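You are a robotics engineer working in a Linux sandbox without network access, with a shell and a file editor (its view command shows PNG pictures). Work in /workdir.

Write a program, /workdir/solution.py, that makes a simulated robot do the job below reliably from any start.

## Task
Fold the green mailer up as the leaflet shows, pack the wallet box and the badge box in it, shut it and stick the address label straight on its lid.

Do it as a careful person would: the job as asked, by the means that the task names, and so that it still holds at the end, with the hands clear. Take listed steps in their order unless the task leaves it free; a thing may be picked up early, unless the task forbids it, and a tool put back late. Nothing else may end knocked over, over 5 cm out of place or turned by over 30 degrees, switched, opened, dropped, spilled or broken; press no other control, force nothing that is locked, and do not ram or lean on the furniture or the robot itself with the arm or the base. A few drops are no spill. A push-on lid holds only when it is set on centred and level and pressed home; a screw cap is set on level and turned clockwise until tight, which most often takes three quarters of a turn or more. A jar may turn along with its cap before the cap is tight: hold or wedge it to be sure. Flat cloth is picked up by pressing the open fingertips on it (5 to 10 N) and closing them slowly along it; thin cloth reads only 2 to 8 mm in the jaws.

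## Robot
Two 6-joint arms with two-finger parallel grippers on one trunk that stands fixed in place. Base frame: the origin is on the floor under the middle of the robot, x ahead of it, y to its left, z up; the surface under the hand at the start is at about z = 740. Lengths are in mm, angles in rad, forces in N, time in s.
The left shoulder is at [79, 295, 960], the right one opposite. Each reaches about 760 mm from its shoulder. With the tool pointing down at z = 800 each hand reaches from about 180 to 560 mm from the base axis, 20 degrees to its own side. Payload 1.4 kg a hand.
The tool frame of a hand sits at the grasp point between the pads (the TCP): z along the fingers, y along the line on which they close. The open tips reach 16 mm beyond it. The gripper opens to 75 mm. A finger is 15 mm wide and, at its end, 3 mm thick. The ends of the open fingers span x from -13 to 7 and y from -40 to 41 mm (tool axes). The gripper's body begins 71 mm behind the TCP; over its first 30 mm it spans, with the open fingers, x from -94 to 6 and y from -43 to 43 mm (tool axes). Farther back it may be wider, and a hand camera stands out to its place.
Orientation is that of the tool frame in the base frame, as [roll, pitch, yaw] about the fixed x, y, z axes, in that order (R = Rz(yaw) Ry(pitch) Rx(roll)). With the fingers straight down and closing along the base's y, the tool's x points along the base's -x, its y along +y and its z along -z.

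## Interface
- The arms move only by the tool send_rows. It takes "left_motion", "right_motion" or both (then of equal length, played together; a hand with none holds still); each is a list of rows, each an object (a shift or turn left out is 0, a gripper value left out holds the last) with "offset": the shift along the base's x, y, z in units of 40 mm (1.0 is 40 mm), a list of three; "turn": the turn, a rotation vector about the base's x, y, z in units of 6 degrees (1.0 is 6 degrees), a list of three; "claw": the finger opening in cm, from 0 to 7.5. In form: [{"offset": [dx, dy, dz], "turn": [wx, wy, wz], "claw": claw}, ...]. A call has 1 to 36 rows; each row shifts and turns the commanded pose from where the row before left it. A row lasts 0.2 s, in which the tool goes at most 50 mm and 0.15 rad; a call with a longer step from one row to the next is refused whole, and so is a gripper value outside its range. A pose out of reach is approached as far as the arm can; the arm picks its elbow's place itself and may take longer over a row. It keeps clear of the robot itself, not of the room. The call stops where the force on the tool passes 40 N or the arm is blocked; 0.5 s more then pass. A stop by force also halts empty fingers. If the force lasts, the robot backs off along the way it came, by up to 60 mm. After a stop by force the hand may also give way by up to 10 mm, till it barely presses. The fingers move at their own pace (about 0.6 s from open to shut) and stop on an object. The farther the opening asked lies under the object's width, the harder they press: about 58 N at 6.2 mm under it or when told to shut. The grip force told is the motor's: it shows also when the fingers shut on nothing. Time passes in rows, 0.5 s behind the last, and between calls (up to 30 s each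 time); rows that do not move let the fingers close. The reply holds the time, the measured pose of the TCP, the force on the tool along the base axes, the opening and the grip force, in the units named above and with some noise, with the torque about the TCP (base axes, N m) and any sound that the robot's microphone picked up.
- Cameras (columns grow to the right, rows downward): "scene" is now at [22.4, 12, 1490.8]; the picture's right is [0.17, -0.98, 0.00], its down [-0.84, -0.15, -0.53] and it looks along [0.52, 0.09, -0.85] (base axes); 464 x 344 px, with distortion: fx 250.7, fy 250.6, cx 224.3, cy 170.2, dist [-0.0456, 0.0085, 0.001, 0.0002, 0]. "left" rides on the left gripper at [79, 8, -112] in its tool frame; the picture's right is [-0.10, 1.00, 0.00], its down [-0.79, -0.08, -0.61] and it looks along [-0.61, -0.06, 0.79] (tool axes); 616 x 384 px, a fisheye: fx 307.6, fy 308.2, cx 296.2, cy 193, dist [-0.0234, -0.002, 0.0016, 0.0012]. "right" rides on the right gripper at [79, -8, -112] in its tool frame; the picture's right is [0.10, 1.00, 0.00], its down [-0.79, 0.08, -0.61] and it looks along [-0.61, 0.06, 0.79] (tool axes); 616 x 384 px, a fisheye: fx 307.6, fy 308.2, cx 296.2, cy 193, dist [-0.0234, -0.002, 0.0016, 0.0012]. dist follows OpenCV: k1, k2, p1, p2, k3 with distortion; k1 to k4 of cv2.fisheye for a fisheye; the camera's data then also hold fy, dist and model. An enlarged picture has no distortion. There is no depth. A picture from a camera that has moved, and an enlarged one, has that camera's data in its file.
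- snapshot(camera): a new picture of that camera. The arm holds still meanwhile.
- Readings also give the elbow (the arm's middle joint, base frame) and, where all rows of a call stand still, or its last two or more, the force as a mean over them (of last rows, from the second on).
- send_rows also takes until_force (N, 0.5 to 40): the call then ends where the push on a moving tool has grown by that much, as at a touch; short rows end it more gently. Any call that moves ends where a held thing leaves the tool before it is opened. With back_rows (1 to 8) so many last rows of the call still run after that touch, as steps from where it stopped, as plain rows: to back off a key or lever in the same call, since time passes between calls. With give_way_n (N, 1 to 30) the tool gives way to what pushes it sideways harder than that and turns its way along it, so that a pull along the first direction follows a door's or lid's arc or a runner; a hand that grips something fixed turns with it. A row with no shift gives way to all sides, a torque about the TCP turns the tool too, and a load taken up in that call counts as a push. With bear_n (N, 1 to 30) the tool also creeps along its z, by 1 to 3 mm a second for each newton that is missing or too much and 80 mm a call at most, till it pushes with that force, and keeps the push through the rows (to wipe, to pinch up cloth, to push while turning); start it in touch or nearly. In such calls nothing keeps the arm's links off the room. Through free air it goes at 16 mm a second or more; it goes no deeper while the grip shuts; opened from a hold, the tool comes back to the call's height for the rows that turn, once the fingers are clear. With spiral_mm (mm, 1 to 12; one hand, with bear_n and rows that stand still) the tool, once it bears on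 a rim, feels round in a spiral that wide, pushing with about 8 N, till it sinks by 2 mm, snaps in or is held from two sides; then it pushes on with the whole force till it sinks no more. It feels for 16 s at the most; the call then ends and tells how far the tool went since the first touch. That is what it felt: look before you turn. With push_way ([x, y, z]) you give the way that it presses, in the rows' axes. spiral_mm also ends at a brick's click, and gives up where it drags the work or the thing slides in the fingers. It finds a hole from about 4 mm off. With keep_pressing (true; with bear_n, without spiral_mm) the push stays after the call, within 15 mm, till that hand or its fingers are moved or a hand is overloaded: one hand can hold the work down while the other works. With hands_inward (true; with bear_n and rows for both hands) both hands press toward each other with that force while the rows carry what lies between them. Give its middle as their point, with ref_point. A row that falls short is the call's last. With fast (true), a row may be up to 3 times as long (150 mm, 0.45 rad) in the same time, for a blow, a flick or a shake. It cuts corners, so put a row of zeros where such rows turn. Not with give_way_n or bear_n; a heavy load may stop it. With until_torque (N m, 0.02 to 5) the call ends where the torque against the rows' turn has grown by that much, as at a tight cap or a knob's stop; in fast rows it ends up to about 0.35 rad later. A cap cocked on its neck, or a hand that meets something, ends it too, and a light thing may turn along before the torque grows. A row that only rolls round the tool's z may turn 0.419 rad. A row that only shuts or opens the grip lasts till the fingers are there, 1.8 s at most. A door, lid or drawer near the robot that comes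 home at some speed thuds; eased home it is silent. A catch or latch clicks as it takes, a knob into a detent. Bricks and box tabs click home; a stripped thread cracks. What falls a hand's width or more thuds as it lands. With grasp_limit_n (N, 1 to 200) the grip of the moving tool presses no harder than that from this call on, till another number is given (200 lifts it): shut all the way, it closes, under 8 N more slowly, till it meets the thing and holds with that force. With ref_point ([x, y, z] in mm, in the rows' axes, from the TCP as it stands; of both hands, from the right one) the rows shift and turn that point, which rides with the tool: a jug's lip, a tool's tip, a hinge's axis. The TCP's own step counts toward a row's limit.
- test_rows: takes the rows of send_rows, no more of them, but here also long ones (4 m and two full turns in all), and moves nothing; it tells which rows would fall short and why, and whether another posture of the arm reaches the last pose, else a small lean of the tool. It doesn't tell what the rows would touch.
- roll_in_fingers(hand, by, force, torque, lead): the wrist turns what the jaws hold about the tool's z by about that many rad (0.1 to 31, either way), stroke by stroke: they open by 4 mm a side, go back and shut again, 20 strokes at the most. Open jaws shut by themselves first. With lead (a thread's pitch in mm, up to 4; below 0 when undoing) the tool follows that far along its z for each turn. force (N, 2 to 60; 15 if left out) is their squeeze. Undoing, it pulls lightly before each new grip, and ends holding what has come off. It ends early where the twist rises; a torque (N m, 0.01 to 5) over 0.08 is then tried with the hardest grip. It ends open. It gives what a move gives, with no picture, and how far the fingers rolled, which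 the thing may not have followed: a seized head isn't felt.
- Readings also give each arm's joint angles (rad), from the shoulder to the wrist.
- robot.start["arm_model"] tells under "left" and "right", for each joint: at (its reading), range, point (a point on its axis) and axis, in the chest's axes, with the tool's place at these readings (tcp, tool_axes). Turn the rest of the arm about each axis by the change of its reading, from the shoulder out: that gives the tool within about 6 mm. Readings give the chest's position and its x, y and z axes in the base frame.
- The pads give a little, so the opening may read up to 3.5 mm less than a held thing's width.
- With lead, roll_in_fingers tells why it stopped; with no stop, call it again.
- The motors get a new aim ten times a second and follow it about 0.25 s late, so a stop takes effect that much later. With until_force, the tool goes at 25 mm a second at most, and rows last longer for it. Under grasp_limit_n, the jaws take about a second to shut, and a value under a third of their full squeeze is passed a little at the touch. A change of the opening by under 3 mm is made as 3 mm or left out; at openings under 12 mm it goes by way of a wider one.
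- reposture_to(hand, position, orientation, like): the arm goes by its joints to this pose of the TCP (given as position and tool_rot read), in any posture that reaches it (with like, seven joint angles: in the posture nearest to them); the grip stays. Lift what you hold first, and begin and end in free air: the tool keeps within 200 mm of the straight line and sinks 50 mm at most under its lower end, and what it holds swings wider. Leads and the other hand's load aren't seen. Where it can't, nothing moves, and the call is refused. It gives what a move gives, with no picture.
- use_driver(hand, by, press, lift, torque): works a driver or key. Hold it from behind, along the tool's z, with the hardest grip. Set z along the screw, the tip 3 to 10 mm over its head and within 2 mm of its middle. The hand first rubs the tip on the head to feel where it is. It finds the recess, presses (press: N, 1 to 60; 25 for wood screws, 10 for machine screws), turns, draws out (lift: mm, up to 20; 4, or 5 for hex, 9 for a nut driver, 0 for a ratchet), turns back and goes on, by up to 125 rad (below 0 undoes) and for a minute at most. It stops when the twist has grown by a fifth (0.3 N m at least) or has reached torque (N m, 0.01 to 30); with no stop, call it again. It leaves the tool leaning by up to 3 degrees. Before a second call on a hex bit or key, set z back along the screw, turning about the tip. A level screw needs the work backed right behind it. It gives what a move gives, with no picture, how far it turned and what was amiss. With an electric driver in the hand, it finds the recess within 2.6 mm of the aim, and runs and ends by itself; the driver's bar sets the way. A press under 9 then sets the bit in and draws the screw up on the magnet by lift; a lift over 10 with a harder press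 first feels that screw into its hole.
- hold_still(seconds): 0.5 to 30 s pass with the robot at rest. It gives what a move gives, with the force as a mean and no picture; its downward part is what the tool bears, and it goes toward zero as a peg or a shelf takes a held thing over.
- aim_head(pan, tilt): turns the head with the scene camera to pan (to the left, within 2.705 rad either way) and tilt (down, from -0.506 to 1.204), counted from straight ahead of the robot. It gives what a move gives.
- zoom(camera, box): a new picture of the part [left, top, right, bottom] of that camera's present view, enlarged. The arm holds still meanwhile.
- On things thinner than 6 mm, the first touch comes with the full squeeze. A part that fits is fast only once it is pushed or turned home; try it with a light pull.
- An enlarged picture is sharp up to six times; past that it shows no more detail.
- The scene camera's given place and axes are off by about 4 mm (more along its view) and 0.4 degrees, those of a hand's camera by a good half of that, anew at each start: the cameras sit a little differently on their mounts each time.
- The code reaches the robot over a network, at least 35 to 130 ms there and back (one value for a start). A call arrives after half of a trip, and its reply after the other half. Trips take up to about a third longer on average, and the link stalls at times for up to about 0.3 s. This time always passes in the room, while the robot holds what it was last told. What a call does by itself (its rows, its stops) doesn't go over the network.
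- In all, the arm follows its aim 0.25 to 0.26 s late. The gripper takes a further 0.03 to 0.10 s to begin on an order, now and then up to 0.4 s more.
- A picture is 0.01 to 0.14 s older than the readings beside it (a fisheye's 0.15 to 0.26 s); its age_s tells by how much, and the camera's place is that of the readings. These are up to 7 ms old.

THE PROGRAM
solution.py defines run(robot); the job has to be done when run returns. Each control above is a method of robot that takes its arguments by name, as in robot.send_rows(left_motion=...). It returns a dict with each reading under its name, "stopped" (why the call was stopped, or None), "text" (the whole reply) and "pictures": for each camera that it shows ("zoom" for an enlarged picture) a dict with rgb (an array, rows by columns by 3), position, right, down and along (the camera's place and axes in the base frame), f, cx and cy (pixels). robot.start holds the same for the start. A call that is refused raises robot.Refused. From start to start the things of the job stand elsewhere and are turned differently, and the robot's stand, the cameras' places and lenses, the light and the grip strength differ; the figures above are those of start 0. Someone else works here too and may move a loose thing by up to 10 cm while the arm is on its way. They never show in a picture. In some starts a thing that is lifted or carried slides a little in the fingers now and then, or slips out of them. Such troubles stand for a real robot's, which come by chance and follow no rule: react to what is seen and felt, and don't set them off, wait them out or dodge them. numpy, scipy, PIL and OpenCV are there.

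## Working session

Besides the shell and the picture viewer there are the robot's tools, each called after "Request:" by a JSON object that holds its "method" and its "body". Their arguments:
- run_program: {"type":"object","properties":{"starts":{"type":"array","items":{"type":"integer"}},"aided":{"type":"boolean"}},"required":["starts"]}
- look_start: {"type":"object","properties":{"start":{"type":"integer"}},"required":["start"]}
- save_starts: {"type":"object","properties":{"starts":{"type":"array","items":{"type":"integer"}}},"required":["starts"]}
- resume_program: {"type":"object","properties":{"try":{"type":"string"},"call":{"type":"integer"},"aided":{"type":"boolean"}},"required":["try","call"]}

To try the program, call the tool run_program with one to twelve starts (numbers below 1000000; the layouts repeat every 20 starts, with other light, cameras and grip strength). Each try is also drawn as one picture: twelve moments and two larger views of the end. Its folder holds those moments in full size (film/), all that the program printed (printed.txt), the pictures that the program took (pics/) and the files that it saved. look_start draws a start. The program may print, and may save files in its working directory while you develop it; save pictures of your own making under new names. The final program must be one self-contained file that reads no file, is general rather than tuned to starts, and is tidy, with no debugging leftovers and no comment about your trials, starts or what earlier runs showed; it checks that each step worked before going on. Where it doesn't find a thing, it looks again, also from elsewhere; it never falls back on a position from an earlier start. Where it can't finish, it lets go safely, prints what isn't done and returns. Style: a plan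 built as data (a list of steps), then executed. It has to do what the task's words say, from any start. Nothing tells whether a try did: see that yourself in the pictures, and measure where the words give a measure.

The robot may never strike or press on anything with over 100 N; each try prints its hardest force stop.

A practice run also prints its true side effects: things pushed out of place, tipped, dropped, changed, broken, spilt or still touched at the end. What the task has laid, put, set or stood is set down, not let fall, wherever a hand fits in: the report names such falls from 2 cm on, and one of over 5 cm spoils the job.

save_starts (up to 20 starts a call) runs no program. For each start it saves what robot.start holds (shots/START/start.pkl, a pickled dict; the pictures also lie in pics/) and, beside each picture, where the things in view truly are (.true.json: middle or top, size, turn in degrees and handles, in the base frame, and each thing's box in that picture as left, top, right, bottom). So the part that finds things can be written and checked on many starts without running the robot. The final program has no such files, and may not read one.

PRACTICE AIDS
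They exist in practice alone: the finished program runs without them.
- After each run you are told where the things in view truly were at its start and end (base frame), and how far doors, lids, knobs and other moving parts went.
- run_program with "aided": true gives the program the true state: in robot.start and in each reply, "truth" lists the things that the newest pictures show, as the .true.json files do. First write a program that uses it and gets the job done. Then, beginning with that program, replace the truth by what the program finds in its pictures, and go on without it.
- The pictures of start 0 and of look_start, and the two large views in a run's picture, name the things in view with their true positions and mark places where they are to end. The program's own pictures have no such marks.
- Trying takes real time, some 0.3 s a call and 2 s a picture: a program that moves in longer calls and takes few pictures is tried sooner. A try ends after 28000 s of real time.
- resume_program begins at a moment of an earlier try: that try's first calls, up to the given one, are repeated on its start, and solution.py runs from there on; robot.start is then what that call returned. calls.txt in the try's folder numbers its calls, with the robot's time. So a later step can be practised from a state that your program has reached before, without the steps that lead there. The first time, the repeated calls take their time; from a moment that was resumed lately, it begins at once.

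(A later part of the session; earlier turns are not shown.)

```bash
cd /workdir && cat dev/c_model.py dev/d_hands.py
```

```text
# ---------------------------------------------------------------- the mailer in space

def mailer_panels():
    """Each panel's parent, outline on the flat blank, and a point on and the way across its crease."""
    def box(x0, x1, y0, y1):
        return [(x0, y0), (x1, y0), (x1, y1), (x0, y1)]

    panels = {
        "base": (None, box(-83.1, 83.1, -51.5, 51.5), (0, 0), (0, 1)),
        "front wall": ("base", box(-80, 80, -110.3, -51.5), (0, -51.5), (0, -1)),
        "back wall": ("base", box(-80, 80, 51.5, 111), (0, 51.5), (0, 1)),
        "lid": ("back wall", box(-72, 72, 111, 210.5), (0, 111), (0, 1)),
        "flap": ("lid", [(-67.5, 210.5), (67.5, 210.5), (67.5, 248), (61, 258), (50, 262), (-50, 262), (-61, 258),
                         (-67.5, 248)], (0, 210.5), (0, 1))}
    ear = [(79.8, 54.5), (127.3, 55.5), (127.3, 92.7), (102.5, 107), (79.8, 108.4)]
    right_half = {
        "front ear": ("front wall", [(x, -y) for x, y in ear[::-1]], (79.8, -80)),
        "back ear": ("back wall", ear, (79.8, 80)),
        "outer wall": ("base", box(83.1, 142.3, -52.7, 52.7), (83.1, 0)),
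        "wall top": ("outer wall", box(142.3, 149.1, -50, 50), (142.3, 0)),
        "inner wall": ("wall top", [(149.1, -48.5), (206, -45.7), (206, 45.7), (149.1, 48.5)], (149.1, 0)),
        "wing": ("lid", [(71.5, 113), (86, 116), (100, 126), (121.7, 155), (121.7, 185.3), (71.5, 203)], (71.5, 160))}
    for side, way in (("left", -1), ("right", 1)):
        for name, (parent, outline, (x, y)) in right_half.items():
            panels[f"{side} {name}"] = (parent if parent in panels else f"{side} {parent}",
                                        [(way * a, b) for a, b in outline[::way]], (way * x, y), (way, 0))
    return {name: (parent, np.array(outline, float), np.array([*at, CARD / 2]), np.array([*out, 0.0]))
            for name, (parent, outline, at, out) in panels.items()}


PANELS = mailer_panels()
WAY = {"left": -1, "right": 1}


class Solid:
    """A convex outline with a thickness: from low to high along the z of its frame."""

    def __init__(self, name, frame, outline, low, high):
        self.name, self.frame, self.outline, self.low, self.high = name, frame, np.array(outline, float), low, high
        edges = np.roll(self.outline, -1, 0) - self.outline
        normals = np.c_[unit(edges[:, ::-1] * (1, -1)), np.zeros(len(edges))]
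        planes = np.vstack([normals, UP]) @ frame[:3, :3].T
        offsets = np.r_[(normals[:, :2] * self.outline).sum(1), (low + high) / 2] + planes @ frame[:3, 3]
        self.planes, self.offsets = planes.astype(np.float32), offsets.astype(np.float32)[:, None]

    def corners(self):
        return carry(self.frame, [(x, y, z) for z in (self.low, self.high) for x, y in self.outline])

    def distance(self, points):
        """How far points lie outside it (roughly, near its corners)."""
        d = self.planes @ np.reshape(points, (-1, 3)).T - self.offsets
        aside, over = d[:-1].max(0), np.abs(d[-1]) - (self.high - self.low) / 2
        outside = np.sqrt(np.maximum(aside, 0) ** 2 + np.maximum(over, 0) ** 2)
        return (outside + np.minimum(np.maximum(aside, over), 0)).reshape(np.shape(points)[:-1])


def block(name, frame, size, low=0.0):
    x, y = size[0] / 2, size[1] / 2
    return Solid(name, frame, [(-x, -y), (x, -y), (x, y), (-x, y)], low, size[2])


class Mailer:
    """Where the mailer lies and how far (degrees) each crease is folded."""

    def __init__(self, place, angles=None):
        self.place, self.angles = place, {name: 0.0 for name in PANELS} | (angles or {})
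        self.frames = {None: place}
        for name, (parent, _, at, out) in PANELS.items():
            self.frames[name] = self.frames[parent] @ about(at, np.cross(out, UP), self.angles[name])

    def folded(self, angles):
        return Mailer(self.place, self.angles | angles)

    def moved(self, place):
        return Mailer(place, self.angles)

    def at(self, panel, x, y, z=CARD / 2):
        """Where a point of the flat blank is now."""
        return carry(self.frames[panel], (x, y, z))

    def way(self, direction, panel="base"):
        return np.asarray(direction, float) @ self.frames[panel][:3, :3].T

    def solids(self):
        return [Solid(name, self.frames[name], outline, 0, CARD) for name, (_, outline, _, _) in PANELS.items()]


# ---------------------------------------------------------------- keeping clear

def hand_balls():
    """Balls (x, y, z, radius) in the tool frame that fill one shut finger, and those that fill the rest of a hand."""
    finger = []
    for z in (15, 8, 0, -9, -20, -32, -45):
        radius = np.interp(z, (-45, -5, 16), (11, 3, 1.25))
        low, high = np.interp(z, (-45, -20, 16), (-70, -38, -4)) + 1.4 * radius, 7 - radius
        finger += [(x, radius, z, radius) for x in np.linspace(low, high, int((high - low) / 14) + 2)]
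    body = [(x, y, -72, 17) for x in (-9, -44, -78) for y in (-28, 0, 28)]
    body += [(-44, 0, -105, 31), (-44, 0, -135, 31), (-44, 0, -166, 36), (8, 0, -122, 10), (32, 0, -122, 10),
             (56, 0, -122, 10), (84, 0, -121, 22)]
    return np.array(finger), np.array(body, float)


FINGER, BODY = hand_balls()
FINGERS = 2 * len(FINGER)
ARM_RADII = np.array([35, 40, 36, 36, 38, 48, 42, 42])
RADII = np.r_[FINGER[:, 3], FINGER[:, 3], BODY[:, 3], ARM_RADII]
# The gap wanted around each ball: small near the fingertips, which are meant to touch things.
WANTED = np.r_[np.tile(0.2 * np.linalg.norm(FINGER[:, :3] - TIP, axis=1), 2).clip(0, 10),
               [12] * len(BODY), [15] * len(ARM_RADII)]
# Toward the other arm the robot wants more room around each wrist motor.
SHY = RADII + 22 * (np.arange(len(RADII)) == FINGERS + len(BODY))
TOP = block("table", pose(), (4000, 4000, TABLE))
ROBOT = [block("robot", pose((0, 0, 0)), (312, 860, 905))] + \
        [block("robot", pose((60, y, 0)), (90, 90, 1000), low=880) for y in (-300, 300)]
COARSE = np.r_[0:FINGERS:3, FINGERS:len(RADII)]
AMPLE = 1.5


def balls(arm, tools, width):
    """The middles of the balls that fill an arm, for tool poses and an opening."""
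    own = np.vstack([(FINGER[:, :3] + (0, width / 2, 0)) * (1, way, 1) for way in (1, -1)] + [BODY[:, :3]])
    root, elbow, knuckle, _, motor = np.moveaxis(arm.forward(arm.solve(tools)[0])[1], -2, 0)
    links = [motor] + [knuckle + (elbow - knuckle) * t for t in np.linspace(0, 1, 5)]
    links += [elbow + (root - elbow) * t for t in (0.3, 0.6)]
    return np.concatenate([carry(tools, own), np.stack(links, -2)], -2)


def filling(arm, tools, width=0.0):
    """Balls (x, y, z, radius) that fill an arm in all of some poses."""
    points = balls(arm, tools, width)[..., COARSE, :].reshape(-1, 3)
    return np.c_[points, np.resize(SHY[COARSE], len(points))]


def ease(arm, tools, width, solids, touched=(), tips=False, other=None):
    """How easily an arm takes tool poses: 1 where joints and gaps have the room wanted, below 0 where they lack it.

    The fingers may meet the solids named in touched, and with tips their ends may meet anything.
    other is the other arm's filling."""
    shape, tools = tools.shape[:-2], tools.reshape(-1, 4, 4)
    score = np.minimum(arm.solve(tools)[1] / 0.2, AMPLE)
    left = np.flatnonzero(score > -0.5)
    points = np.swapaxes(balls(arm, tools[left], width), 0, 1).astype(np.float32)
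    wanted = WANTED if tips else np.maximum(WANTED, 10)
    for solid in [TOP, *ROBOT, *solids]:
        counted = wanted > 1.5
        counted[:FINGERS] &= solid.name not in touched
        counted[-2:] &= solid.name != "robot"
        gaps = solid.distance(points[counted]) - RADII[counted, None]
        found = (gaps / (20 if solid.name == "robot" else wanted[counted, None])).min(0)
        score[left] = np.minimum(score[left], found)
        if tips and (found < -0.5).any():
            left, points = left[found > -0.5], points[:, found > -0.5]
    for ball in COARSE if other is not None and len(left) else ():
        low, high = points[ball].min(0), points[ball].max(0)
        near = other[np.linalg.norm(other[:, :3] - other[:, :3].clip(low, high), axis=1) < other[:, 3] + SHY[ball] + 32]
        if len(near):
            apart = (cdist(near[:, :3], points[ball]) - near[:, 3:]).min(0)
            score[left] = np.minimum(score[left], (apart - SHY[ball] - 8) / 16)
    return score.reshape(shape)


def strongest(arm, tool):
    """The hardest downward push at a pose: the arm is aimed beyond it, neither too far nor into the robot."""
    q = arm.solve(tool)[0]
    _, points, axes = arm.chain(q)
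    levers = np.cross(axes, carry(tool, TIP) - points)
    wind = -levers[:, 2] / arm.STIFFNESS
    forces = np.linspace(0, min(112 / np.linalg.norm(wind @ levers), 0.38 / np.linalg.norm(wind @ axes)), 12)
    aims = arm.forward(q + forces[:, None] * wind)[0]
    return forces[(ROBOT[0].distance(balls(arm, aims, 0)) - RADII)[:, :-2].min(1) > 8].max(initial=2)


def all_rotations(steepest=80):
    """Tool rotations, evenly spread, that lean from straight down by at most so many degrees."""
    rots = []
    for lean in range(0, steepest + 1, 10):
        for heading in np.linspace(0, 360, max(1, round(30 * np.sin(np.radians(lean)))), endpoint=False):
            rots += list(turn(UP, heading) @ turn((0, 1, 0), lean) @ turn(UP, np.arange(0, 360, 20) - heading)
                         @ pointing())
    return np.array(rots)


def thread(scores, rots, step=25):
    """The best chain of rotations, one for each row of scores, with no turn over step degrees between two rows."""
    usable = np.flatnonzero(scores.max(0) > min(0, scores.max(1).min() - 0.1))
    scores, flat_rots = scores[:, usable], rots[usable].reshape(-1, 9).astype(np.float32)
    turns = np.degrees(np.arccos(np.clip((flat_rots @ flat_rots.T - 1) / 2, -1, 1)))
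    turns = np.where(turns > step, 1e4, turns * 0.004)
    costs, trail = np.exp(-3 * scores.clip(-2)), []
    total = costs[0]
    for cost in costs[1:]:
        options = total[:, None] + turns
        trail.append(options.argmin(0))
        total = options.min(0) + cost
    chain = [total.argmin()]
    for back in trail[::-1]:
        chain.insert(0, back[chain[0]])
    return usable[chain], scores[np.arange(len(chain)), chain].min()


# ---------------------------------------------------------------- the hands at work

ROTATIONS = all_rotations()
OTHER = {"left": "right", "right": "left"}
ENOUGH = 0.05


class Stage(NamedTuple):
    """A moment of a push: where the fingertips are, the way they push, and the mailer's shape then."""
    tip: np.ndarray
    way: np.ndarray
    mailer: Mailer
    touched: tuple = ()
    fit: object = None


class Hands:
    """Finds poses and ways for the hands that keep clear of what is on the table."""

    def __init__(self, rig, mailer=None):
        self.rig, self.arms, self.mailer, self.things = rig, rig.arms, mailer, {}
        self.floor, self.room, self.latched = CARD, AMPLE, set()
        self.near = self.left = self.label = self.pinch = None

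    def need(self, room, what):
        self.room = min(self.room, room)
        if room < ENOUGH:
            raise Trouble(f"there is no room to {what}")

    def solids(self, mailer=None):
        mailer, things = mailer or self.mailer, list(self.things.values())
        if mailer is None:
            return things
        return mailer.solids() + [block("base", mailer.place @ pose((0, 12, 0)), (85, 52, self.floor))] * (self.floor > CARD) + things

    def filled(self, side):
        arm = self.arms[side]
        return filling(arm, arm.aim, arm.width)

    def home(self, side):
        return hand((265, 455 * self.arms[side].sign, 960))

    def travel(self, side, goal, claw=0.0):
        """Through free air to a pose, by way of poses above the start and the goal if need be."""
        arm = self.arms[side]
        stops = [arm.aim, goal, self.home(side)]
        for end in (arm.aim, goal):
            stops += [raised(end, h) for h in (40, 90, 160)] + [end @ pose((0, 0, -d)) for d in (40, 90)]
            stops += [pose(d) @ end for d in ((0, 80 * arm.sign, 30), (-60, 0, 50), (0, 130 * arm.sign, 120))]
        stops += [hand((x, y * arm.sign, z), (lean, -lean * arm.sign, -1), (-1, arm.sign, 0))
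                  for x, y, z, lean in ((300, 220, 920, 0.2), (330, 120, 1000, 0.6), (430, 280, 920, 0.5))]
        q, room = arm.solve(np.array(stops))
        q = q[(room > 0.08) | (np.arange(len(q)) < 2)]
        solids, other = self.solids(), self.filled(OTHER[side])

        def toll(first, second, count):
            tools = arm.forward(np.linspace(q[first], q[second], count, axis=1))[0]
            scores = np.minimum(*[ease(arm, tools, width, solids, other=other) for width in (claw, arm.width)]).clip(-2)
            lengths = np.linalg.norm(np.diff(carry(tools, TIP), axis=1), axis=-1).sum(1)
            lengths += 60 * np.abs(q[first] - q[second]).max(1)
            narrows = (scores[:, [0, -1]].min(1) - scores.min(1)) * (scores.min(1) < 1.3)
            return 40 + lengths * (1 + 30 * np.exp(-4 * scores).mean(1)) + 1500 * narrows

        costs, checked = np.zeros((len(q), len(q))), set()
        costs[np.triu_indices(len(q), 1)] = toll(*np.triu_indices(len(q), 1), 7)
        while True:
            before, route = dijkstra(costs, directed=False, indices=1, return_predecessors=True)[1], [0]
            while route[-1] != 1:
                route.append(before[route[-1]])
            fresh = {tuple(sorted(leg)) for leg in zip(route, route[1:])} - checked
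            if not fresh:
                break
            checked |= fresh
            first, second = np.array(list(fresh)).T
            costs[first, second] = toll(first, second, 50)
        marks = []
        for a, b in zip(q[route], q[route[1:]]):
            count = int(np.abs(b - a).max() / 0.085) + 2
            marks += [Mark(tool) for tool in arm.forward(np.linspace(a, b, count)[1:])[0]]
            marks.append(marks[-1])
        marks[len(marks) // 3] = marks[len(marks) // 3]._replace(claw=claw)
        arm.load = np.zeros(6)
        self.rig.move({side: marks}, step=45)
        arm.learn_friction()

    def draw_back(self, *sides):
        for side in sides or SIDES:
            if np.linalg.norm(gap(self.arms[side].aim, self.home(side))[:3]) > 30:
                self.travel(side, self.home(side))

    def clear(self):
        """Let go of the mailer and take both hands out of the way."""
        for side in sorted(SIDES, key=lambda side: np.linalg.norm(self.arms[side].wanted)) * 3:
            arm = self.arms[side]
            try:
                if arm.tip()[2] < TABLE + 150 and (arm.adrift or np.linalg.norm(arm.wanted) > 0.5):
                    claw = min(arm.width + 22, 75) if 1.5 < arm.width < 60 and (arm.adrift or not arm.claw) else None
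                    self.rig.move({side: [Mark(arm.tool(), claw, rows=3), arm.tool() @ pose((0, 0, -45))]}, step=12)
                self.draw_back(side)
            except Trouble:
                continue
        for side in SIDES:
            if self.arms[side].adrift:
                self.rig.anchor(side)

    def rate(self, side, paths, widths, shapes=None, touched=(), other=None):
        """The least ease along each of several paths (paths by moments)."""
        q, room = self.arms[side].solve(paths)
        scores = np.minimum(np.minimum(room.min(1) / 0.2, (1.2 - np.abs(np.diff(q, axis=1)).max((1, 2))) / 0.3), AMPLE)
        for i, width in enumerate(np.broadcast_to(widths, paths.shape[1])):
            left = scores > -0.3
            scores[left] = np.minimum(scores[left], ease(
                self.arms[side], paths[left, i], width, self.solids(shapes and shapes[i]), touched, True, other))
        return scores

    def lay_out(self, side, stages, other=None):
        """Poses in which the shut fingertips go through the stages, and the least ease among them."""
        tools, scores = [], []
        for stage in stages:
            reach = np.abs(stage.way @ ROTATIONS[:, :, :2]) @ (5.5, 2.5)
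            tools.append(holding(ROTATIONS, TIP, stage.tip - reach[:, None] * stage.way))
            fits = np.minimum(stage.fit(ROTATIONS), AMPLE) if stage.fit else np.full(len(ROTATIONS), AMPLE)
            fits[fits > -0.5] = np.minimum(fits[fits > -0.5], ease(
                self.arms[side], tools[-1][fits > -0.5], 0, self.solids(stage.mailer), stage.touched, True, other))
            scores.append(fits)
        chain, least = thread(np.array(scores), ROTATIONS)
        return np.array(tools)[np.arange(len(chain)), chain], least

    def find_hold(self, side, spots, shapes, other, width=0):
        """The best pose in which to press on one of some spots of the blank, and its ease.

        With a width, the two fingertips press side by side, so that the blank can't turn about them."""
        rots = ROTATIONS[ROTATIONS[:, 2, 2] < -0.45]
        if width:
            rots = np.concatenate([self.mailer.place[:3, :3] @ turn(UP, yaw) @ turn((0, 1, 0), np.arange(-50, 51, 10))
                                   @ pointing() for yaw in (0, -20, 20, 180, 160, 200)])
        arm, options = self.arms[side], []
        for x, y in spots:
            tools = hand_on(rots, self.mailer.at("base", x, y, self.floor))
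            scores = ease(arm, raised(tools, 25), width, self.solids(), tips=True, other=other)
            for solids, others in [([], other)] + [(self.solids(shape), None) for shape in shapes]:
                left = scores > -0.3
                scores[left] = np.minimum(scores[left], ease(arm, tools[left], width, solids, ("base",), True, others))
            merits = np.minimum(scores, 1.3) - 0.4 * rots[:, 2, 2] - 0.04 * len(options)
            options.append((merits.max(), Mark(tools[merits.argmax()], width), scores[merits.argmax()]))
            if merits.max() > 1.55:
                break
        return max(options, key=lambda option: option[0])[1:]

    def press(self, side, hold, force=24.0):
        """Set the fingertips down and bear on them."""
        tool = hold.tool
        force = min(force, strongest(self.arms[side], tool))
        self.travel(side, raised(tool, 25), hold.claw)
        self.rig.move({side: [raised(tool, 6), Mark(tool, force=-2 * UP, rows=2),
                              Mark(tool, force=-force * UP, rows=5)]}, step=8)

    def let_go(self, side, height=25):
        arm = self.arms[side]
        self.rig.move({side: [Mark(arm.tool(), rows=2), raised(arm.tool(), height)]}, step=12)


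class Idle:
    """A rig that only pretends to move, and sees nothing."""

    def __init__(self, rig):
        self.arms, self.scene, self.heard = copy.deepcopy(rig.arms), rig.scene, ""

    def move(self, paths, *_, **__):
        for side, path in paths.items():
            arm = self.arms[side]
            for mark in (mark if isinstance(mark, Mark) else Mark(mark) for mark in path):
                arm.aim, arm.wanted = mark.tool, np.asarray(mark.force, float)
                arm.width = arm.width if mark.claw is None else mark.claw

    def wait(self, *_):
        pass

    def look(self, *_):
        raise Trouble("nothing is seen in a rehearsal")

    follow, settle, zoom = move, wait, look


class Rehearsal(Hands):
    """Goes through a step with the mailer at some place, moving nothing, to learn how much room it has."""

    def __init__(self, hands, place):
        vars(self).update(vars(hands), things=dict(hands.things), latched=set(hands.latched), room=AMPLE)
        self.rig, self.mailer = Idle(hands.rig), hands.mailer.moved(place)
        self.arms = self.rig.arms

    def travel(self, side, goal, claw=0.0):
        self.rig.move({side: [Mark(goal, claw)]})

    def room_for(self, act, *args):
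        try:
            act(self, *args)
        except Trouble:
            pass
        return self.room


def hand_on(rots, place):
    """Poses in which the shut fingertips rest on a level surface at a place."""
    return holding(rots, TIP, place + (np.abs(rots[..., 2, :2]) @ (5.5, 2.5))[..., None] * UP)
```

```bash
cd /workdir && cat dev/e_fold.py
```

```text
# ---------------------------------------------------------------- folding

def reach_of(panel):
    """How far a panel reaches from its crease."""
    _, outline, at, out = PANELS[panel]
    return ((outline - at[:2]) @ out[:2]).max()


class Straddle:
    """The jaws set across a crease. Places are given outward from the crease and above the table."""

    def __init__(self, mailer, panel, station, lean, face):
        _, _, at, out = PANELS[panel]
        along = np.cross(out, UP)
        self.rot = mailer.place[:3, :3] @ turn(out, lean) @ pointing(face=face * along)
        self.foot, self.out = carry(mailer.place, at * (1, 1, 0) + station * np.abs(along)), mailer.way(out)
        self.inner, self.reach = -np.sign(self.rot[:, 1] @ self.out), reach_of(panel)

    def tool(self, outward, height, roll, width):
        """The pose with the inner fingertip at a place and the hand rolled inward by so many degrees."""
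        rot = turn(np.cross(self.out, UP), roll) @ self.rot
        place = self.foot + outward * self.out + (height + 5.5 * abs(rot[2, 0])) * UP
        return holding(rot, TIP + (0, self.inner * width / 2, 0), place)


def straddles(hands, side, panel, stations, path, shapes=None, touched=(*PANELS, "table"), other=None):
    """The ways to set the jaws across a crease, each with its ease, the best first."""
    ways = [Straddle(hands.mailer, panel, station, lean, face)
            for station in stations for lean in range(-50, 51, 10) for face in (1, -1)]
    tools, widths = np.array([[mark.tool for mark in path(way)] for way in ways]), [m.claw for m in path(ways[0])]
    scores = hands.rate(side, tools, widths, shapes, touched, other)
    merit = np.minimum(scores, 1.1) + [-0.6 * way.rot[2, 2] for way in ways]
    return [(merit[i], scores[i], ways[i]) for i in np.argsort(-merit)]


BEHIND = 7


def crease_path(way, roll):
    return [Mark(way.tool(-BEHIND, CARD + up, r, 70), 70) for up, r in ((30, 6), (0, -2), (0, roll / 2), (0, roll), (30, roll))]


def crease(hands, side, way, roll, spare):
    """Press behind the crease with one fingertip, feel for the panel's edge with the other and roll it up.

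    A first short stroke lifts the edge off the table. The jaws are to span the panel and so much to spare."""
    rig, arm, behind = hands.rig, hands.arms[side], BEHIND
    wide, tight = min(way.reach + 18, 75), way.reach - 12

    def set_at(tilt, width, claw=None, rows=1, force=20):
        tool = way.tool(-behind, CARD, tilt, width)
        return Mark(tool, claw, -min(force, strongest(arm, tool)) * UP - 0.1 * force * way.out, rows)

    def set_down():
        rig.move({side: [way.tool(-behind, CARD + 8, 6, wide)]}, step=12)
        rig.settle(side, 2.5, 2)
        rig.move({side: [set_at(6, wide, rows=2, force=3), set_at(6, wide, rows=4)]}, step=8)

    def catches(tilt):
        rig.move({side: [set_at(tilt + 2, wide, wide, 3), set_at(tilt, wide, rows=2),
                         set_at(tilt, way.reach + 5, tight, 9)]}, slips=1, grasp_limit_n=5)
        return arm.width > tight + 3

    def roll_up(tilt, angle, seconds):
        rig.move({side: [set_at(r, arm.width) for r in np.linspace(tilt, angle, 5)]}, step=7, slips=1, grasp_limit_n=6)
        kept = arm.width > tight + 5
        rig.wait(seconds if kept else 0.5)
        rig.move({side: [Mark(arm.aim, 75, 0.6 * arm.wanted), set_at(angle, 75, rows=2, force=0)]
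                  + [Mark(way.tool(-behind, CARD + 8, r, wide), wide) for r in np.linspace(angle, 6, 4)]}, step=15, slips=1)
        return kept

    hands.travel(side, way.tool(-behind, CARD + 28, 6, wide), wide)
    tilt = 3.5
    for angle, seconds in ((20, 2), (roll, 9), (roll, 9), (roll, 9)):
        set_down()
        tilt = next((tilt for tilt in np.arange(tilt, -6, -1.5) if catches(tilt)), None)
        if tilt is None or not catches(tilt - 2):
            raise Trouble("the fingertip doesn't find the edge of the card")
        astray = arm.width - way.reach - spare
        if roll_up(tilt - 2, angle, seconds) and angle == roll and astray < 3:
            return
        behind -= np.clip(0.8 * astray, -4, 4)
        tilt -= angle == roll


def lift_edge(hands, panel, stations, roll, spare=4):
    """Bend a flat panel up far enough for a finger to get under it. The outer fingertip has to stay on the table."""
    options = []
    for side in SIDES:
        for merit, score, way in straddles(hands, side, panel, stations, lambda way: crease_path(way, roll))[:12]:
            force = np.mean([strongest(hands.arms[side], mark.tool).clip(0, 22) for mark in crease_path(way, roll)[1:4:2]])
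            inside = (way.foot[0] + 70 * way.out[0] - hands.near - 10) / 20
            options.append((merit + force / 11 + min(inside, 1), min(score, inside, (force - 12) / 8), side, way))
    _, score, side, way = max(options, key=lambda option: option[0])
    hands.need(score, f"get under the {panel}")
    hands.draw_back(OTHER[side])
    crease(hands, side, way, roll, spare)
    hands.rig.move({side: [way.tool(-BEHIND, 45, 6, 75)]})
    hands.mailer = hands.mailer.folded({panel: 0.5 * roll})


def push(hands, side, stages, spots, what, seconds=9, back=1, width=0):
    """One hand holds the base down while the other pushes through the stages, waits, and goes part of the way back."""
    holder, shapes = OTHER[side], [stage.mailer for stage in stages]
    tools, score = hands.lay_out(side, stages)
    hold, room = hands.find_hold(holder, spots, shapes, filling(hands.arms[side], tools), width)
    if room < 0.8:
        hold, room = hands.find_hold(holder, spots, shapes, np.array([[*stage.tip, 25] for stage in stages]), width)
        tools, score = hands.lay_out(side, stages, filling(hands.arms[holder], hold.tool, width))
    hands.need(min(score, room), what)
    hold_down(hands, holder, hold)
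    hands.travel(side, tools[0])
    hands.rig.move({side: [Mark(tool, force=1.5 * stage.way) for tool, stage in zip(tools[1:-back], stages[1:])]}, step=9)
    hands.rig.wait(seconds)
    hands.rig.move({side: list(tools[-back:])}, step=15)
    hands.mailer = stages[-1].mailer


def on_panel(mailer, angles, panel, x, y, off=0.0, **more):
    """The stage in which the fingertips push on a panel's outer face, or stand off from it."""
    shape = mailer.folded(angles)
    return Stage(shape.at(panel, x, y, -off), shape.way(UP, panel), shape, **more)


def hold_down(hands, side, hold):
    """Press the mailer down with a hand, unless it does so there already."""
    arm = hands.arms[side]
    pressing = np.linalg.norm(arm.wanted) > 5
    if not pressing or np.linalg.norm(gap(arm.aim, hold.tool)) > 0.01:
        if pressing:
            hands.let_go(side)
        if ease(arm, raised(hold.tool, 25)[None], hold.claw, [], other=hands.filled(OTHER[side]))[0] < 1:
            hands.draw_back(OTHER[side])
        hands.press(side, hold)


# For each wall: the tab by which it is swung, where that is pinched, the slants to try, and the push per 100 degrees.
SWINGS = {"back wall": ("wing", (96, 168), np.arange(-15, 46, 7.5), 2.4),
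          "front wall": ("front ear", (98, -84), -np.arange(15, 61, 7.5), 2.4)}


def plan_swing(hands, side, wall, end):
    """The best way in which a hand goes to a tab, swings the wall over to an angle and back, and leaves."""
    m, way = hands.mailer, WAY[side]
    tab, (x, y), slants, _ = SWINGS[wall]
    tab, start, fingers = f"{side} {tab}", max(m.angles[wall], 5), turn(UP, way * slants) @ (-way, 0, 0)
    grasps = np.concatenate([hand((way * x, y, CARD / 2), fingers, face * np.cross(fingers, UP)) for face in (1, -1)])
    shapes = [m.folded({wall: a, "lid": 0, tab: 0}) for a in np.r_[np.linspace(start, end, 8), 0.8 * end, 0.6 * end]]
    bends = [(first, middle, last) for first in ((20, 30, 40) if start < 30 else m.angles[tab] + np.array([0, 10, 20]))
             for middle in (0, -10) + (10,) * (wall == "back wall") for last in (-10, -20, -30)]
    swings = np.concatenate([
        np.stack([shape.folded({tab: np.interp(shape.angles[wall], (start, 88, 142), bend)}).frames[tab] @ grasps
                  for shape in shapes], 1) for bend in bends])
    rots, spot = swings[:, :1, :3, :3], m.at(tab, way * x, y)
    lowest = spot[2] - np.abs(rots[..., 2, :2]) @ (5.5, 20.5)
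    astride = holding(rots, TIP, spot + np.maximum(TABLE + 3 - lowest, 0)[..., None] * UP)
    outside = pose(-38 * unit(rots[..., 2] * (1, 1, 0))) @ astride
    paths = np.concatenate([raised(outside, 25), outside, astride, swings, swings[:, -1:] @ pose((0, 0, -55))], 1)
    scores = np.minimum(hands.rate(side, paths[:, :2], 36), hands.rate(
        side, paths[:, 1:], [36, 36] + [0] * 10 + [30], [m, m, *shapes, shapes[-1]], (tab, PANELS[tab][0])))
    best = (np.minimum(scores, 1.1) - np.linspace(0, 0.05, len(scores))).argmax()
    return scores[best], paths[best], shapes


def swing_wall(hands, wall):
    """Pinch a tab that stands off the table and swing its wall far over, so that it springs back to nearly upright."""
    tab, (x, y) = SWINGS[wall][:2]
    sides = [side for side in SIDES if hands.mailer.at(f"{side} {tab}", WAY[side] * x, y)[2] > TABLE + 7] or ["left"]
    for end in (142, 134, 125, 105, 80):
        score, path, shapes, side = max(((*plan_swing(hands, side, wall, end), side) for side in sides), key=lambda plan: plan[0])
        if score > 0.5:
            break
    hold, room = hands.find_hold(OTHER[side], on_side_wall(-WAY[side]), shapes, filling(hands.arms[side], path), 66)
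    hands.need(min(score, room, (end - 70) / 72, (end - hands.mailer.angles[wall] / 0.6) / 25), f"swing the {wall} up")
    hold_down(hands, OTHER[side], hold)
    hands.travel(side, path[0], claw=36)
    lifts = [Mark(tool, force=(0.5 + SWINGS[wall][3] * shape.angles[wall] / 100) * shape.way(UP, wall))
             for tool, shape in zip(path[4:-3], shapes[1:])]
    hands.rig.move({side: [path[1], path[2], Mark(path[3], 0, rows=5), *lifts]}, step=9, grasp_limit_n=45)
    hands.rig.wait(10)
    hands.rig.move({side: [*path[-3:-1], Mark(path[-2], 30, rows=3), path[-1]]}, step=12)
    hands.mailer = shapes[-1]


def on_side_wall(way):
    return [(way * x, y) for x, y in ((165, 0), (175, 0), (187, 0))]


def fold_ear(hands, side, end):
    m, ear, way, sign = hands.mailer, f"{side} {end} ear", WAY[side], -1 if end == "front" else 1
    start = m.angles[ear]
    steps = [(start, 18), (start, 2)] + [(a, 0) for a in (30, 60, 85, 105, 125) if a > start + 10] + [(105, 4), (75, 18)]
    reached = np.maximum.accumulate([a for a, _ in steps])
    stages = [on_panel(m, {ear: a}, ear, way * 116, sign * np.interp(far, (30, 85, 125), (66, 70, 64)), off)
              for (a, off), far in zip(steps, reached)]
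    spots = [(-way * x, y) for x in (25, 45, 5) for y in (0, -20, 20)]
    push(hands, side, stages, spots, f"fold the {ear}", back=2)


def bear_on_ears(hands, side):
    """Lay the open fingers on both ears of a side and draw them down and together, which stands the walls upright.

    The front wall gets there first; the hand then slides down its ear, so that the back one stays under load."""
    m, way, ears = hands.mailer, WAY[side], [f"{side} front ear", f"{side} back ear"]
    upright = {"front wall": 92, "back wall": 92, f"{side} wing": -15} | {ear: max(m.angles[ear], 84) for ear in ears}
    shapes = [m.folded({name: m.angles[name] + (angle - m.angles[name]) * t for name, angle in upright.items()})
              for t in (0, 0, 0, 1, 1)]
    ends = np.array([[shape.at(ear, way * 109, y) for ear, y in zip(ears, (-103.4, 103.4))] for shape in shapes])
    widths = np.minimum(np.linalg.norm(ends[:, 1] - ends[:, 0], axis=1) - (8, 8, 8, 8, 20), 75)
    places = ends.mean(1) + m.way([(0, -1, 22), (0, -1, 0), (0, -1, 0), (0, 2, 0), (0, 8, -3)])
    leans = [(45, 1, (-12, 0, 7.5)), (35, 1, (-7, 0, 13))] + [(lean, face, TIP) for lean in (0, 15) for face in (1, -1)]
    paths = np.array([holding(m.place[:3, :3] @ turn((0, 1, 0), way * lean) @ pointing(face=(-way * face, 0, 0)),
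                              edge, places) for lean, face, edge in leans])
    scores = hands.rate(side, paths, widths, shapes, ears, hands.filled(OTHER[side]))
    best = (np.minimum(scores, 0.8) - np.linspace(0, 0.2, len(leans))).argmax()
    hands.need(scores[best], "stand the walls up")
    forces = np.minimum((5, 14, 14, 14), strongest(hands.arms[side], paths[best, -1]))
    hands.travel(side, paths[best, 0], widths[0])
    hands.rig.move({side: [Mark(tool, width, -force * UP, 4, True)
                           for tool, width, force in zip(paths[best, 1:], widths[1:], forces)]}, step=6, slips=2, grasp_limit_n=30)
    hands.mailer = shapes[-1].folded({f"{side} wing": m.angles[f"{side} wing"]})


# The way of the jaws that close a side. Each mark holds the inner fingertip's place (outward from the outer wall's
# crease and above the table), the hand's tilt, the opening, and the push downward and inward.
WALL_UNDER = [(140, 16, 50, 0, 0, 0), (127, 7, 50, 0, 0, 0), (108, 7, 50, 0, 0, 0), (104, 20, 50, 0, 0, 0),
              (97, 39, 50, 0, 0, 0), (77, 66, 48, 20, 0, 0), (43, 87, 46, 52, 0, 0), (0, 93, 44, 72, 0, 0),
              (-35, 82, 37, 64, 1, 0), (-42, 70, 29, 58, 3, 0)]
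WALL_BEHIND = [(28, 100, 55, 60, 0, 0), (21, 77, 55, 60, 0, 0), (-6, 82, 55, 60, 0, 1), (-20, 88, 55, 60, 0, 1),
               (-33, 88, 55, 60, 0, 2), (-34, 74, 48, 52, 1, 2)]
# The flat of the finger folds the wall's top as far as it goes; its spring then drives the tab down into the slot.
WALL_IRON = [(-30, 70, 45, 46, 1, 2), (-21, 62, 55, 39, 1, 2), (-21, 56, 55, 39, 6, 2), (-21, 50, 55, 39, 18, 2),
             (-22, 48, 55, 41, 22, 1)]
WALL_DOWN = [(-28, 52, 35, 37, 2, 2), (-33, 40, 10, 35, 2, 1), (-33, 28, 0, 35, 3, 0), (-22, 22, 0, 24, 2, 0),
             (-14, 18, 0, 16, 2, 0), (-8.5, 14, 0, 0, 3, 0)]
WALL_AGAIN = [(-11, 13, 0, 14, 1, 0), (-8.5, 12, 0, 0, 3, 0)]
WALL_UP = [(-14, 13, 0, 16, 0, 0), (-25, 24, 0, 27, 0, 1), (-35, 46, 12, 38, 0, 2), (-37, 63, 32, 46, 0, 2)]
WALL_OFF = [(-22, 58, 55, 41, 0, 0), (-22, 74, 55, 58, 0, 0), (8, 105, 50, 58, 0, 0)]


def wall_marks(way, path, hardest=0):
    return [Mark(way.tool(x, z, -tilt, width or 10), width, -min(down, hardest) * UP - inward * way.out,
                 1 + 2 * bool(down), bool(width)) for x, z, tilt, width, down, inward in path]


def side_walls(side):
    return [f"{side} {name}" for name in ("outer wall", "wall top", "inner wall")]


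def closed_side(side):
    return (*side_walls(side), f"{side} front ear", f"{side} back ear")


def tuck_ears(hands, side):
    """Push both ears of a side far in with the open fingers, or they would jam the rising wall."""
    m, way, ears = hands.mailer, WAY[side], [f"{side} front ear", f"{side} back ear"]
    start = min(m.angles[ear] for ear in ears)
    moments = [(start, start - 25, 30), (start, start - 15, 0), (90, 90, 0), (115, 115, 0), (140, 140, 0), (90, 80, 0), (85, 70, 30)]
    shapes = [m.folded(dict.fromkeys(ears, angle)) for angle, _, _ in moments]
    ends = np.array([[m.folded({ear: angle}).at(ear, way * 114, y, -4) + height * UP for ear, y in zip(ears, (-72, 72))]
                     for _, angle, height in moments])
    widths = np.linalg.norm(ends[:, 1] - ends[:, 0], axis=1).clip(30, 55) - 2
    paths = np.array([holding(m.place[:3, :3] @ turn((1, 0, 0), slant) @ turn((0, 1, 0), way * lean)
                              @ pointing(face=(way * face, 0, 0)), TIP, ends.mean(1))
                      for slant in (0, 6) for lean, face in ((46, 1), (40, 1), (35, -1), (45, -1), (25, -1))])
    scores = hands.rate(side, paths, widths, shapes, ears, hands.filled(OTHER[side]))
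    best = (np.minimum(scores, 0.8) - np.linspace(0, 0.1, len(paths))).argmax()
    hands.need(scores[best], f"push the {side} ears in")
    marks = [Mark(tool, width, m.way((-way * push, 0, 0)), gradual=True)
             for tool, width, push in zip(paths[best], widths, (0, 0, 1, 2, 3, 0, 0))]
    hands.travel(side, marks[0].tool, widths[0])
    hands.rig.move({side: marks[1:5]}, step=8, grasp_limit_n=25)
    hands.rig.wait(9)
    hands.rig.move({side: marks[5:]}, step=8)
    hands.mailer = shapes[-1]


def on_wall_top(mailer, side):
    """Poses that bear on the top of a closed side wall: with the fingers' sloping edge, and then with their tips."""
    way = WAY[side]
    leans = [(45, 1, (-12, 0, 7.5)), (35, 1, (-7, 0, 13))] + [(lean, face, TIP) for lean in (15, 0) for face in (1, -1)]
    return np.array([holding(mailer.place[:3, :3] @ turn(UP, yaw) @ turn((0, 1, 0), way * lean)
                             @ pointing(face=(-way * face, 0, 0)), edge, mailer.at("base", way * 78, -7, 62))
                     for lean, face, edge in leans for yaw in (0, -25, 25)])


def wall_hold(hands, side, other):
    """The best pose in which to bear on a closed side wall, and its ease."""
    tools = on_wall_top(hands.mailer, side)
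    scores = hands.rate(side, np.stack([raised(tools, 25), tools], 1), 0, touched=closed_side(side), other=other)
    best = (np.minimum(scores, 0.8) - np.linspace(0, 0.2, len(scores))).argmax()
    return Mark(tools[best], 0), scores[best]


def close_side(hands, side):
    """Raise a side wall, fold it over the ears and squeeze it till its tab clicks into the floor."""
    m, rig, holder, walls = hands.mailer, hands.rig, OTHER[side], side_walls(side)
    rise = WALL_UNDER if m.angles[walls[0]] < 35 else WALL_BEHIND
    upright = dict.fromkeys((*closed_side(side), "front wall", "back wall"), 89)
    shut, whole = m.folded(upright | {f"{side} wing": -15}), rise + WALL_IRON + WALL_DOWN + WALL_OFF
    spots = [(-WAY[side] * x, y) for x in (25, 10, 40, 55) for y in (0, -20, 20)]
    shapes, options = [m] * (len(rise) - 3) + [shut] * (len(whole) - len(rise) + 3), []
    second = m.angles[f"{holder} outer wall"] > 80
    for _, score, way in straddles(hands, side, walls[0], (0, -10, 10), lambda way: wall_marks(way, whole),
                                      shapes, (*closed_side(side), "table", "base"))[:8]:
        marks = wall_marks(way, whole[len(rise) - 4:])
        filled = np.vstack([filling(hands.arms[side], *mark[:2]) for mark in marks])
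        hold, room = wall_hold(hands, holder, filled) if second else hands.find_hold(holder, spots, [m], filled)
        hardest = 1.1 * strongest(hands.arms[side], wall_marks(way, WALL_IRON)[-1].tool)
        options.append((min(score, room, (hardest - 14) / 7, 0.9), -len(options), way, hardest, hold))
        if options[-1][0] >= 0.9:
            break
    score, _, way, hardest, hold = max(options, key=lambda option: option[:2])
    hands.need(score, f"close the {side} side")

    def go(path, step=6):
        rig.move({side: wall_marks(way, path, hardest)}, step=step, slips=5, grasp_limit_n=30)

    hands.draw_back(side)
    hands.press(holder, hold, 17 if second else 24)
    if second and rise is WALL_UNDER:
        tuck_ears(hands, side)
    hands.travel(side, *wall_marks(way, rise)[0][:2])
    go(rise[1:], 8)
    if not second:
        hands.mailer = m.folded(dict(zip(walls, (90, 40, 45))))
        hands.let_go(holder)
        bear_on_ears(hands, holder)
    rig.heard = ""
    go(WALL_IRON)
    for _ in range(3):
        if "click" in rig.heard:
            break
        rig.wait(9)
        go(WALL_DOWN + 2 * WALL_AGAIN + WALL_UP + WALL_IRON)
    go(WALL_OFF, 10)
    hands.mailer = hands.mailer.folded(upright if "click" in rig.heard else dict(zip(walls, (55, 50, 65))))
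    if "click" in rig.heard:
        hands.latched |= set(upright)
```

```bash
cd /workdir && cat dev/e_move.py dev/h_plan.py
```

```text
# ---------------------------------------------------------------- sliding things about

UPRIGHT = ROTATIONS[ROTATIONS[:, 2, 2] < -0.6]


def between(start, goal, count):
    return np.array([nudged(start, gap(start, goal) * t) for t in np.linspace(0, 1, count)])


def pull(hands, paths, force):
    """Bear on something with the fingertips of one hand or both, and draw it along their paths."""
    for side, path in paths.items():
        hands.press(side, Mark(path[0], 0), force)
    marks = {side: [Mark(b, force=0.4 * force * unit(b[:3, 3] - a[:3, 3] + 1e-6) - force * UP) for a, b in zip(path, path[1:])]
             for side, path in paths.items()}
    hands.rig.move(marks, step=8)
    hands.rig.follow({side: path[-1:] for side, path in marks.items()}, every_way=True)
    for side in paths:
        hands.let_go(side)


def drag(hands, goal):
    """Slide the mailer to a pose with a hand on each side of it."""
    start, paths = hands.mailer, {}
    shapes = [start.moved(place) for place in between(start.place, goal, 4)]
    for side in SIDES:
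        wall = start.angles[f"{side} outer wall"]
        if wall > 80:
            options = np.stack([on_wall_top(shape, side) for shape in shapes], 1)
        else:
            options = np.concatenate([np.stack([hand_on(UPRIGHT, shape.at("base", WAY[side] * x, y, CARD)) for shape in shapes], 1)
                                      for x in ((60,) if wall > 10 else (115, 60)) for y in (-25, 25)])
        other = filling(hands.arms["left"], paths["left"]) if paths else None
        scores = hands.rate(side, options, 0, shapes, closed_side(side) if wall > 80 else (), other)
        best = (np.minimum(scores, 1) - options[:, 0, 2, 2] * (wall < 80) - np.linspace(0, 0.2, len(scores))).argmax()
        hands.need(scores[best], "slide the mailer")
        paths[side] = options[best]
    pull(hands, paths, 8)
    hands.mailer = shapes[-1]


def clearance(hands, spots):
    """For some spots (x, y, yaw): how far the mailer would lie from the things around it, and its base from the table's edge."""
    own = np.vstack([np.linspace(solid.corners(), np.roll(solid.corners(), 1, 0), 4)[1:].reshape(-1, 3)
                     for solid in hands.mailer.moved(np.eye(4)).solids()])
    own = np.unique(np.maximum(own, (-np.inf, -np.inf, 9)).round(), axis=0)
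    places = flat(*np.moveaxis(spots, -1, 0))
    points, base = carry(places, own), carry(places, block("base", pose(), (166, 103, 0)).corners())
    gaps = [solid.distance(points).min(-1) for solid in [*hands.things.values(), ROBOT[0]]]
    return np.min(gaps + [base[..., 0].min(-1) - hands.near], 0)


def first_leg(hands, start, goal, corners):
    """Where to slide the mailer first: to the goal, or to a corner by which it gets there without meeting anything."""
    corners = np.vstack([goal, corners[np.linalg.norm((corners - start) * (1, 1, 3), axis=1) > 35]])
    routes = np.concatenate([np.linspace(start, corners, 7, axis=1)[:, 1:], np.linspace(corners, goal, 7, axis=1)[:, 1:]], 1)
    legs = np.linalg.norm(np.diff(routes, axis=1, prepend=np.broadcast_to(start, (len(routes), 1, 3))) * (1, 1, 3), axis=-1)
    costs = (legs * (1 + 0.05 * (14 - clearance(hands, routes)).clip(0) ** 2)).sum(1)
    return corners[(costs + 40 * (np.arange(len(costs)) > 0)).argmin()]


def make_room(hands, best, act, *args):
    """Unless a step has room where the mailer lies, slide that toward a place near the step's best one where it has."""
    place, scale = hands.mailer.place, (45, 60, 20)
    here = np.r_[place[:2, 3], best[2] + wrap(yaw_of(place) - best[2])]
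    room = Rehearsal(hands, place).room_for(act, *args) - (clearance(hands, here) < -5)
    if room > 0.5:
        return False
    spots = best + np.array(list(product(range(-120, 61, 15), range(-80, 161, 20), range(-30, 31, 5))), float)
    costs = np.linalg.norm((spots - best) / scale, axis=1) + 0.3 * (16 - clearance(hands, spots)).clip(0)
    goal = None
    for count in range(40):
        spot = spots[costs.argmin()]
        found = Rehearsal(hands, flat(*spot)).room_for(act, *args)
        if found > max(room + 0.1, ENOUGH):
            stop = flat(*first_leg(hands, here, spot, spots[::9]))
            if Rehearsal(hands, place).room_for(drag, stop) > ENOUGH:
                goal, room = stop, found
        if room > 0.75 - 0.02 * count:
            break
        costs += 2.5 * np.exp(-1.5 * np.linalg.norm((spots - spot) / scale, axis=1) ** 2)
    if goal is not None:
        drag(hands, goal)
    return goal is not None


def parking(hands, name, places):
    """How badly a box would lie at some places: it belongs well left of the work, in easy reach and by itself."""
    x, y = places[..., 0], places[..., 1]
    faults = [min(390, hands.left - 65) - y, y - hands.left + 50, max(hands.near + 55, 310) - x, y - 110 - x, x - 500, y - 470]
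    faults += [85 - hands.things[other].distance(places) for other in GOODS if other != name and other in hands.things]
    return np.clip(faults, 0, None).sum(0)


def park(hands, name):
    """Slide a box off the blank and out of the way."""
    box = hands.things[name]
    start = box.frame[:3, 3]
    goals = np.array([(x, y, TABLE) for x in range(240, 541, 15) for y in range(300, 521, 15)], float)
    tracks = np.linspace(start, goals, 12, axis=1)[:, 2:]
    others = [solid.distance(tracks) for other, solid in hands.things.items() if other != name]
    blank = np.min([solid.distance(tracks) for solid in hands.mailer.solids()], 0)
    lying = min(solid.distance(start) for solid in hands.mailer.solids())
    bumps = (50 - np.min(others, 0)).clip(0).max(1) + (min(lying, 50) - blank).clip(0).max(1)
    goal = goals[(parking(hands, name, goals) + bumps + 0.15 * np.linalg.norm(goals - start, axis=1)).argmin()]
    options = np.stack([hand_on(UPRIGHT, top + box.high * UP) for top in np.linspace(start, goal, 3)], 1)
    scores = hands.rate("left", np.concatenate([raised(options[:, :1], 25), options], 1), 0, touched=(name,))
    best = (np.minimum(scores, 1) - 0.5 * options[:, 0, 2, 2]).argmax()
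    hands.need(scores[best], f"slide the {name} aside")
    come_over(hands, name, raised(options[best, 0], 25), 0)
    hold, room = hands.find_hold("right", [(x, 0) for x in (40, 110, 170)], [], filling(hands.arms["left"], options[best]), 66)
    if lying < 40 and room > ENOUGH:
        hands.press("right", hold)
    pull(hands, {"left": options[best]}, 6)
    hands.things[name] = block(name, pose(goal - start) @ box.frame, GOODS[name])


# ---------------------------------------------------------------- the plan

class Step(NamedTuple):
    """Something to do: the act with its arguments, and how to see and to tell that it is done.

    done gets the hands and the number of tries made; without it, a step is done once its act has gone through."""
    what: str
    act: tuple
    done: object = None
    creases: tuple = ()
    place: tuple = None
    see: tuple = ()
    tries: int = 4


def folded(least, relent=0):
    """The check that one of some creases is folded as far as given; each try lowers the demand by some degrees."""
    return lambda hands, tries: any(hands.mailer.angles[name] >= angle - relent * tries for name, angle in least.items())


def parked(name):
    return lambda hands, tries: parking(hands, name, hands.things[name].frame[:3, 3]) < 25 * (1 + tries)


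def packed(name):
    return lambda hands, tries: name not in hands.things


def latched(wall):
    return lambda hands, tries: wall in hands.latched


def pressed_home(hands, tries):
    return tries > 0 and hands.mailer.angles["lid"] >= 86


def label_on_lid(hands, tries):
    return np.linalg.norm(gap(hands.label, hands.mailer.place @ ON_LID)[:3]) < 40


def make_plan():
    """The steps in groups. Within a group, a step that has come undone is done again."""
    middle, ears = (410, 10, -90), [f"{side} {end} ear" for side in SIDES for end in ("front", "back")]
    plan = [
        [Step("find the things and where the hands truly are", (survey,))],
        [Step(f"slide the {name} aside", (park, name), parked(name), see=(find_boxes,)) for name in GOODS],
        [Step("crease the front wall", (lift_edge, "front wall", (-30, 30, -45, 45), 45),
              folded({"front wall": 18}, 1), ("front wall",), (365, 20, -80)),
         Step("crease the left wing", (lift_edge, "left wing", (14,), 40),
              folded({"left wing": 15, "back wall": 30}, 1), ("left wing",), (365, 20, -80)),
         Step("stand the back wall up", (swing_wall, "back wall"),
              folded({"back wall": 76}, 3), ("back wall", "lid", "left wing", "right wing"), (380, 20, -80))],
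        [Step("stand the front wall up", (swing_wall, "front wall"),
              folded({"front wall": 82}, 3), ("front wall", "left front ear", "right front ear"), (420, 15, -100))],
        [Step(f"fold the {ear} in", (fold_ear, *ear.split()[:2]), folded({ear: 72}, 3), (ear,), (395, 10, -90)) for ear in ears]]
    for side in SIDES:
        outer, _, inner = walls = tuple(side_walls(side))
        plan.append([
            Step(f"crease the {inner}", (lift_edge, inner, (25, -25), 33, 0.5), folded({inner: 12, outer: 15}, 1), (inner,), middle),
            Step(f"close the {side} side", (close_side, side), latched(outer), walls + tuple(ears), middle)])
    plan += [[Step(f"pack the {name}", (pack, name), packed(name), place=(385, 10, -90), see=(look_for_box, name))] for name in GOODS]
    plan.append([Step(f"fold the {tab}", (fold_tab, side, tab), folded({tab: 82, "lid": 45}, 3), (tab, "lid"), middle)
                 for side, tab in (("right", "flap"), ("left", "left wing"), ("right", "right wing"))]
                + [Step("lower the lid", (shut_lid,), folded({"lid": 62}), ("lid", "flap"), middle, (look_at_lid,)),
                   Step("press the lid home", (press_lid,), pressed_home, (), middle, (look_at_lid,))])
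    return plan + [[Step("lay the label on the lid", (lay_label,), label_on_lid, place=middle, see=(look_for_label,))],
                   [Step("smooth the label down", (smooth_label,), place=middle)]]


def survey(hands):
    hands.rig.move({side: [Mark(hands.home(side), 0)] * 2 for side in SIDES})
    find_blank(hands)
    calibrate(hands)
    find_label(hands)
    find_boxes(hands)


def attempt(hands, step):
    """Try a step once and look at what came of it. Tells whether its act went through."""
    before, through = hands.mailer, True
    try:
        for _ in range(4):
            if step.place is None or hands.pinch or not make_room(hands, step.place, *step.act):
                break
            hands.clear()
            look(hands)
        before = hands.mailer
        step.act[0](hands, *step.act[1:])
    except Trouble as trouble:
        print(f"Trying to {step.what}: {trouble}.")
        through = False
    hands.clear()
    if before is not None:
        look(hands, before, step.creases)
    if step.see:
        step.see[0](hands, *step.see[1:])
    return through


def execute(hands, plan):
    """Work the groups off, taking each from the plan when all its steps are done."""
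    while plan:
        tries, through = dict.fromkeys((step.what for step in plan[0]), 0), set()
        while step := next((step for step in plan[0] if not (
                step.done(hands, tries[step.what]) if step.done else step.what in through)), None):
            if tries[step.what] == step.tries:
                raise Trouble(f"{step.tries} tries to {step.what} have failed")
            tries[step.what] += 1
            if attempt(hands, step):
                through.add(step.what)
        del plan[0]


def run(robot):
    hands, plan = Hands(Rig(robot)), make_plan()
    try:
        execute(hands, plan)
        print("The mailer is packed, shut and labelled.")
    except (Trouble, robot.Refused) as trouble:
        hands.clear()
        print(f"Stopped, as {trouble}. Not done: {'; '.join(step.what for group in plan for step in group)}.")
```

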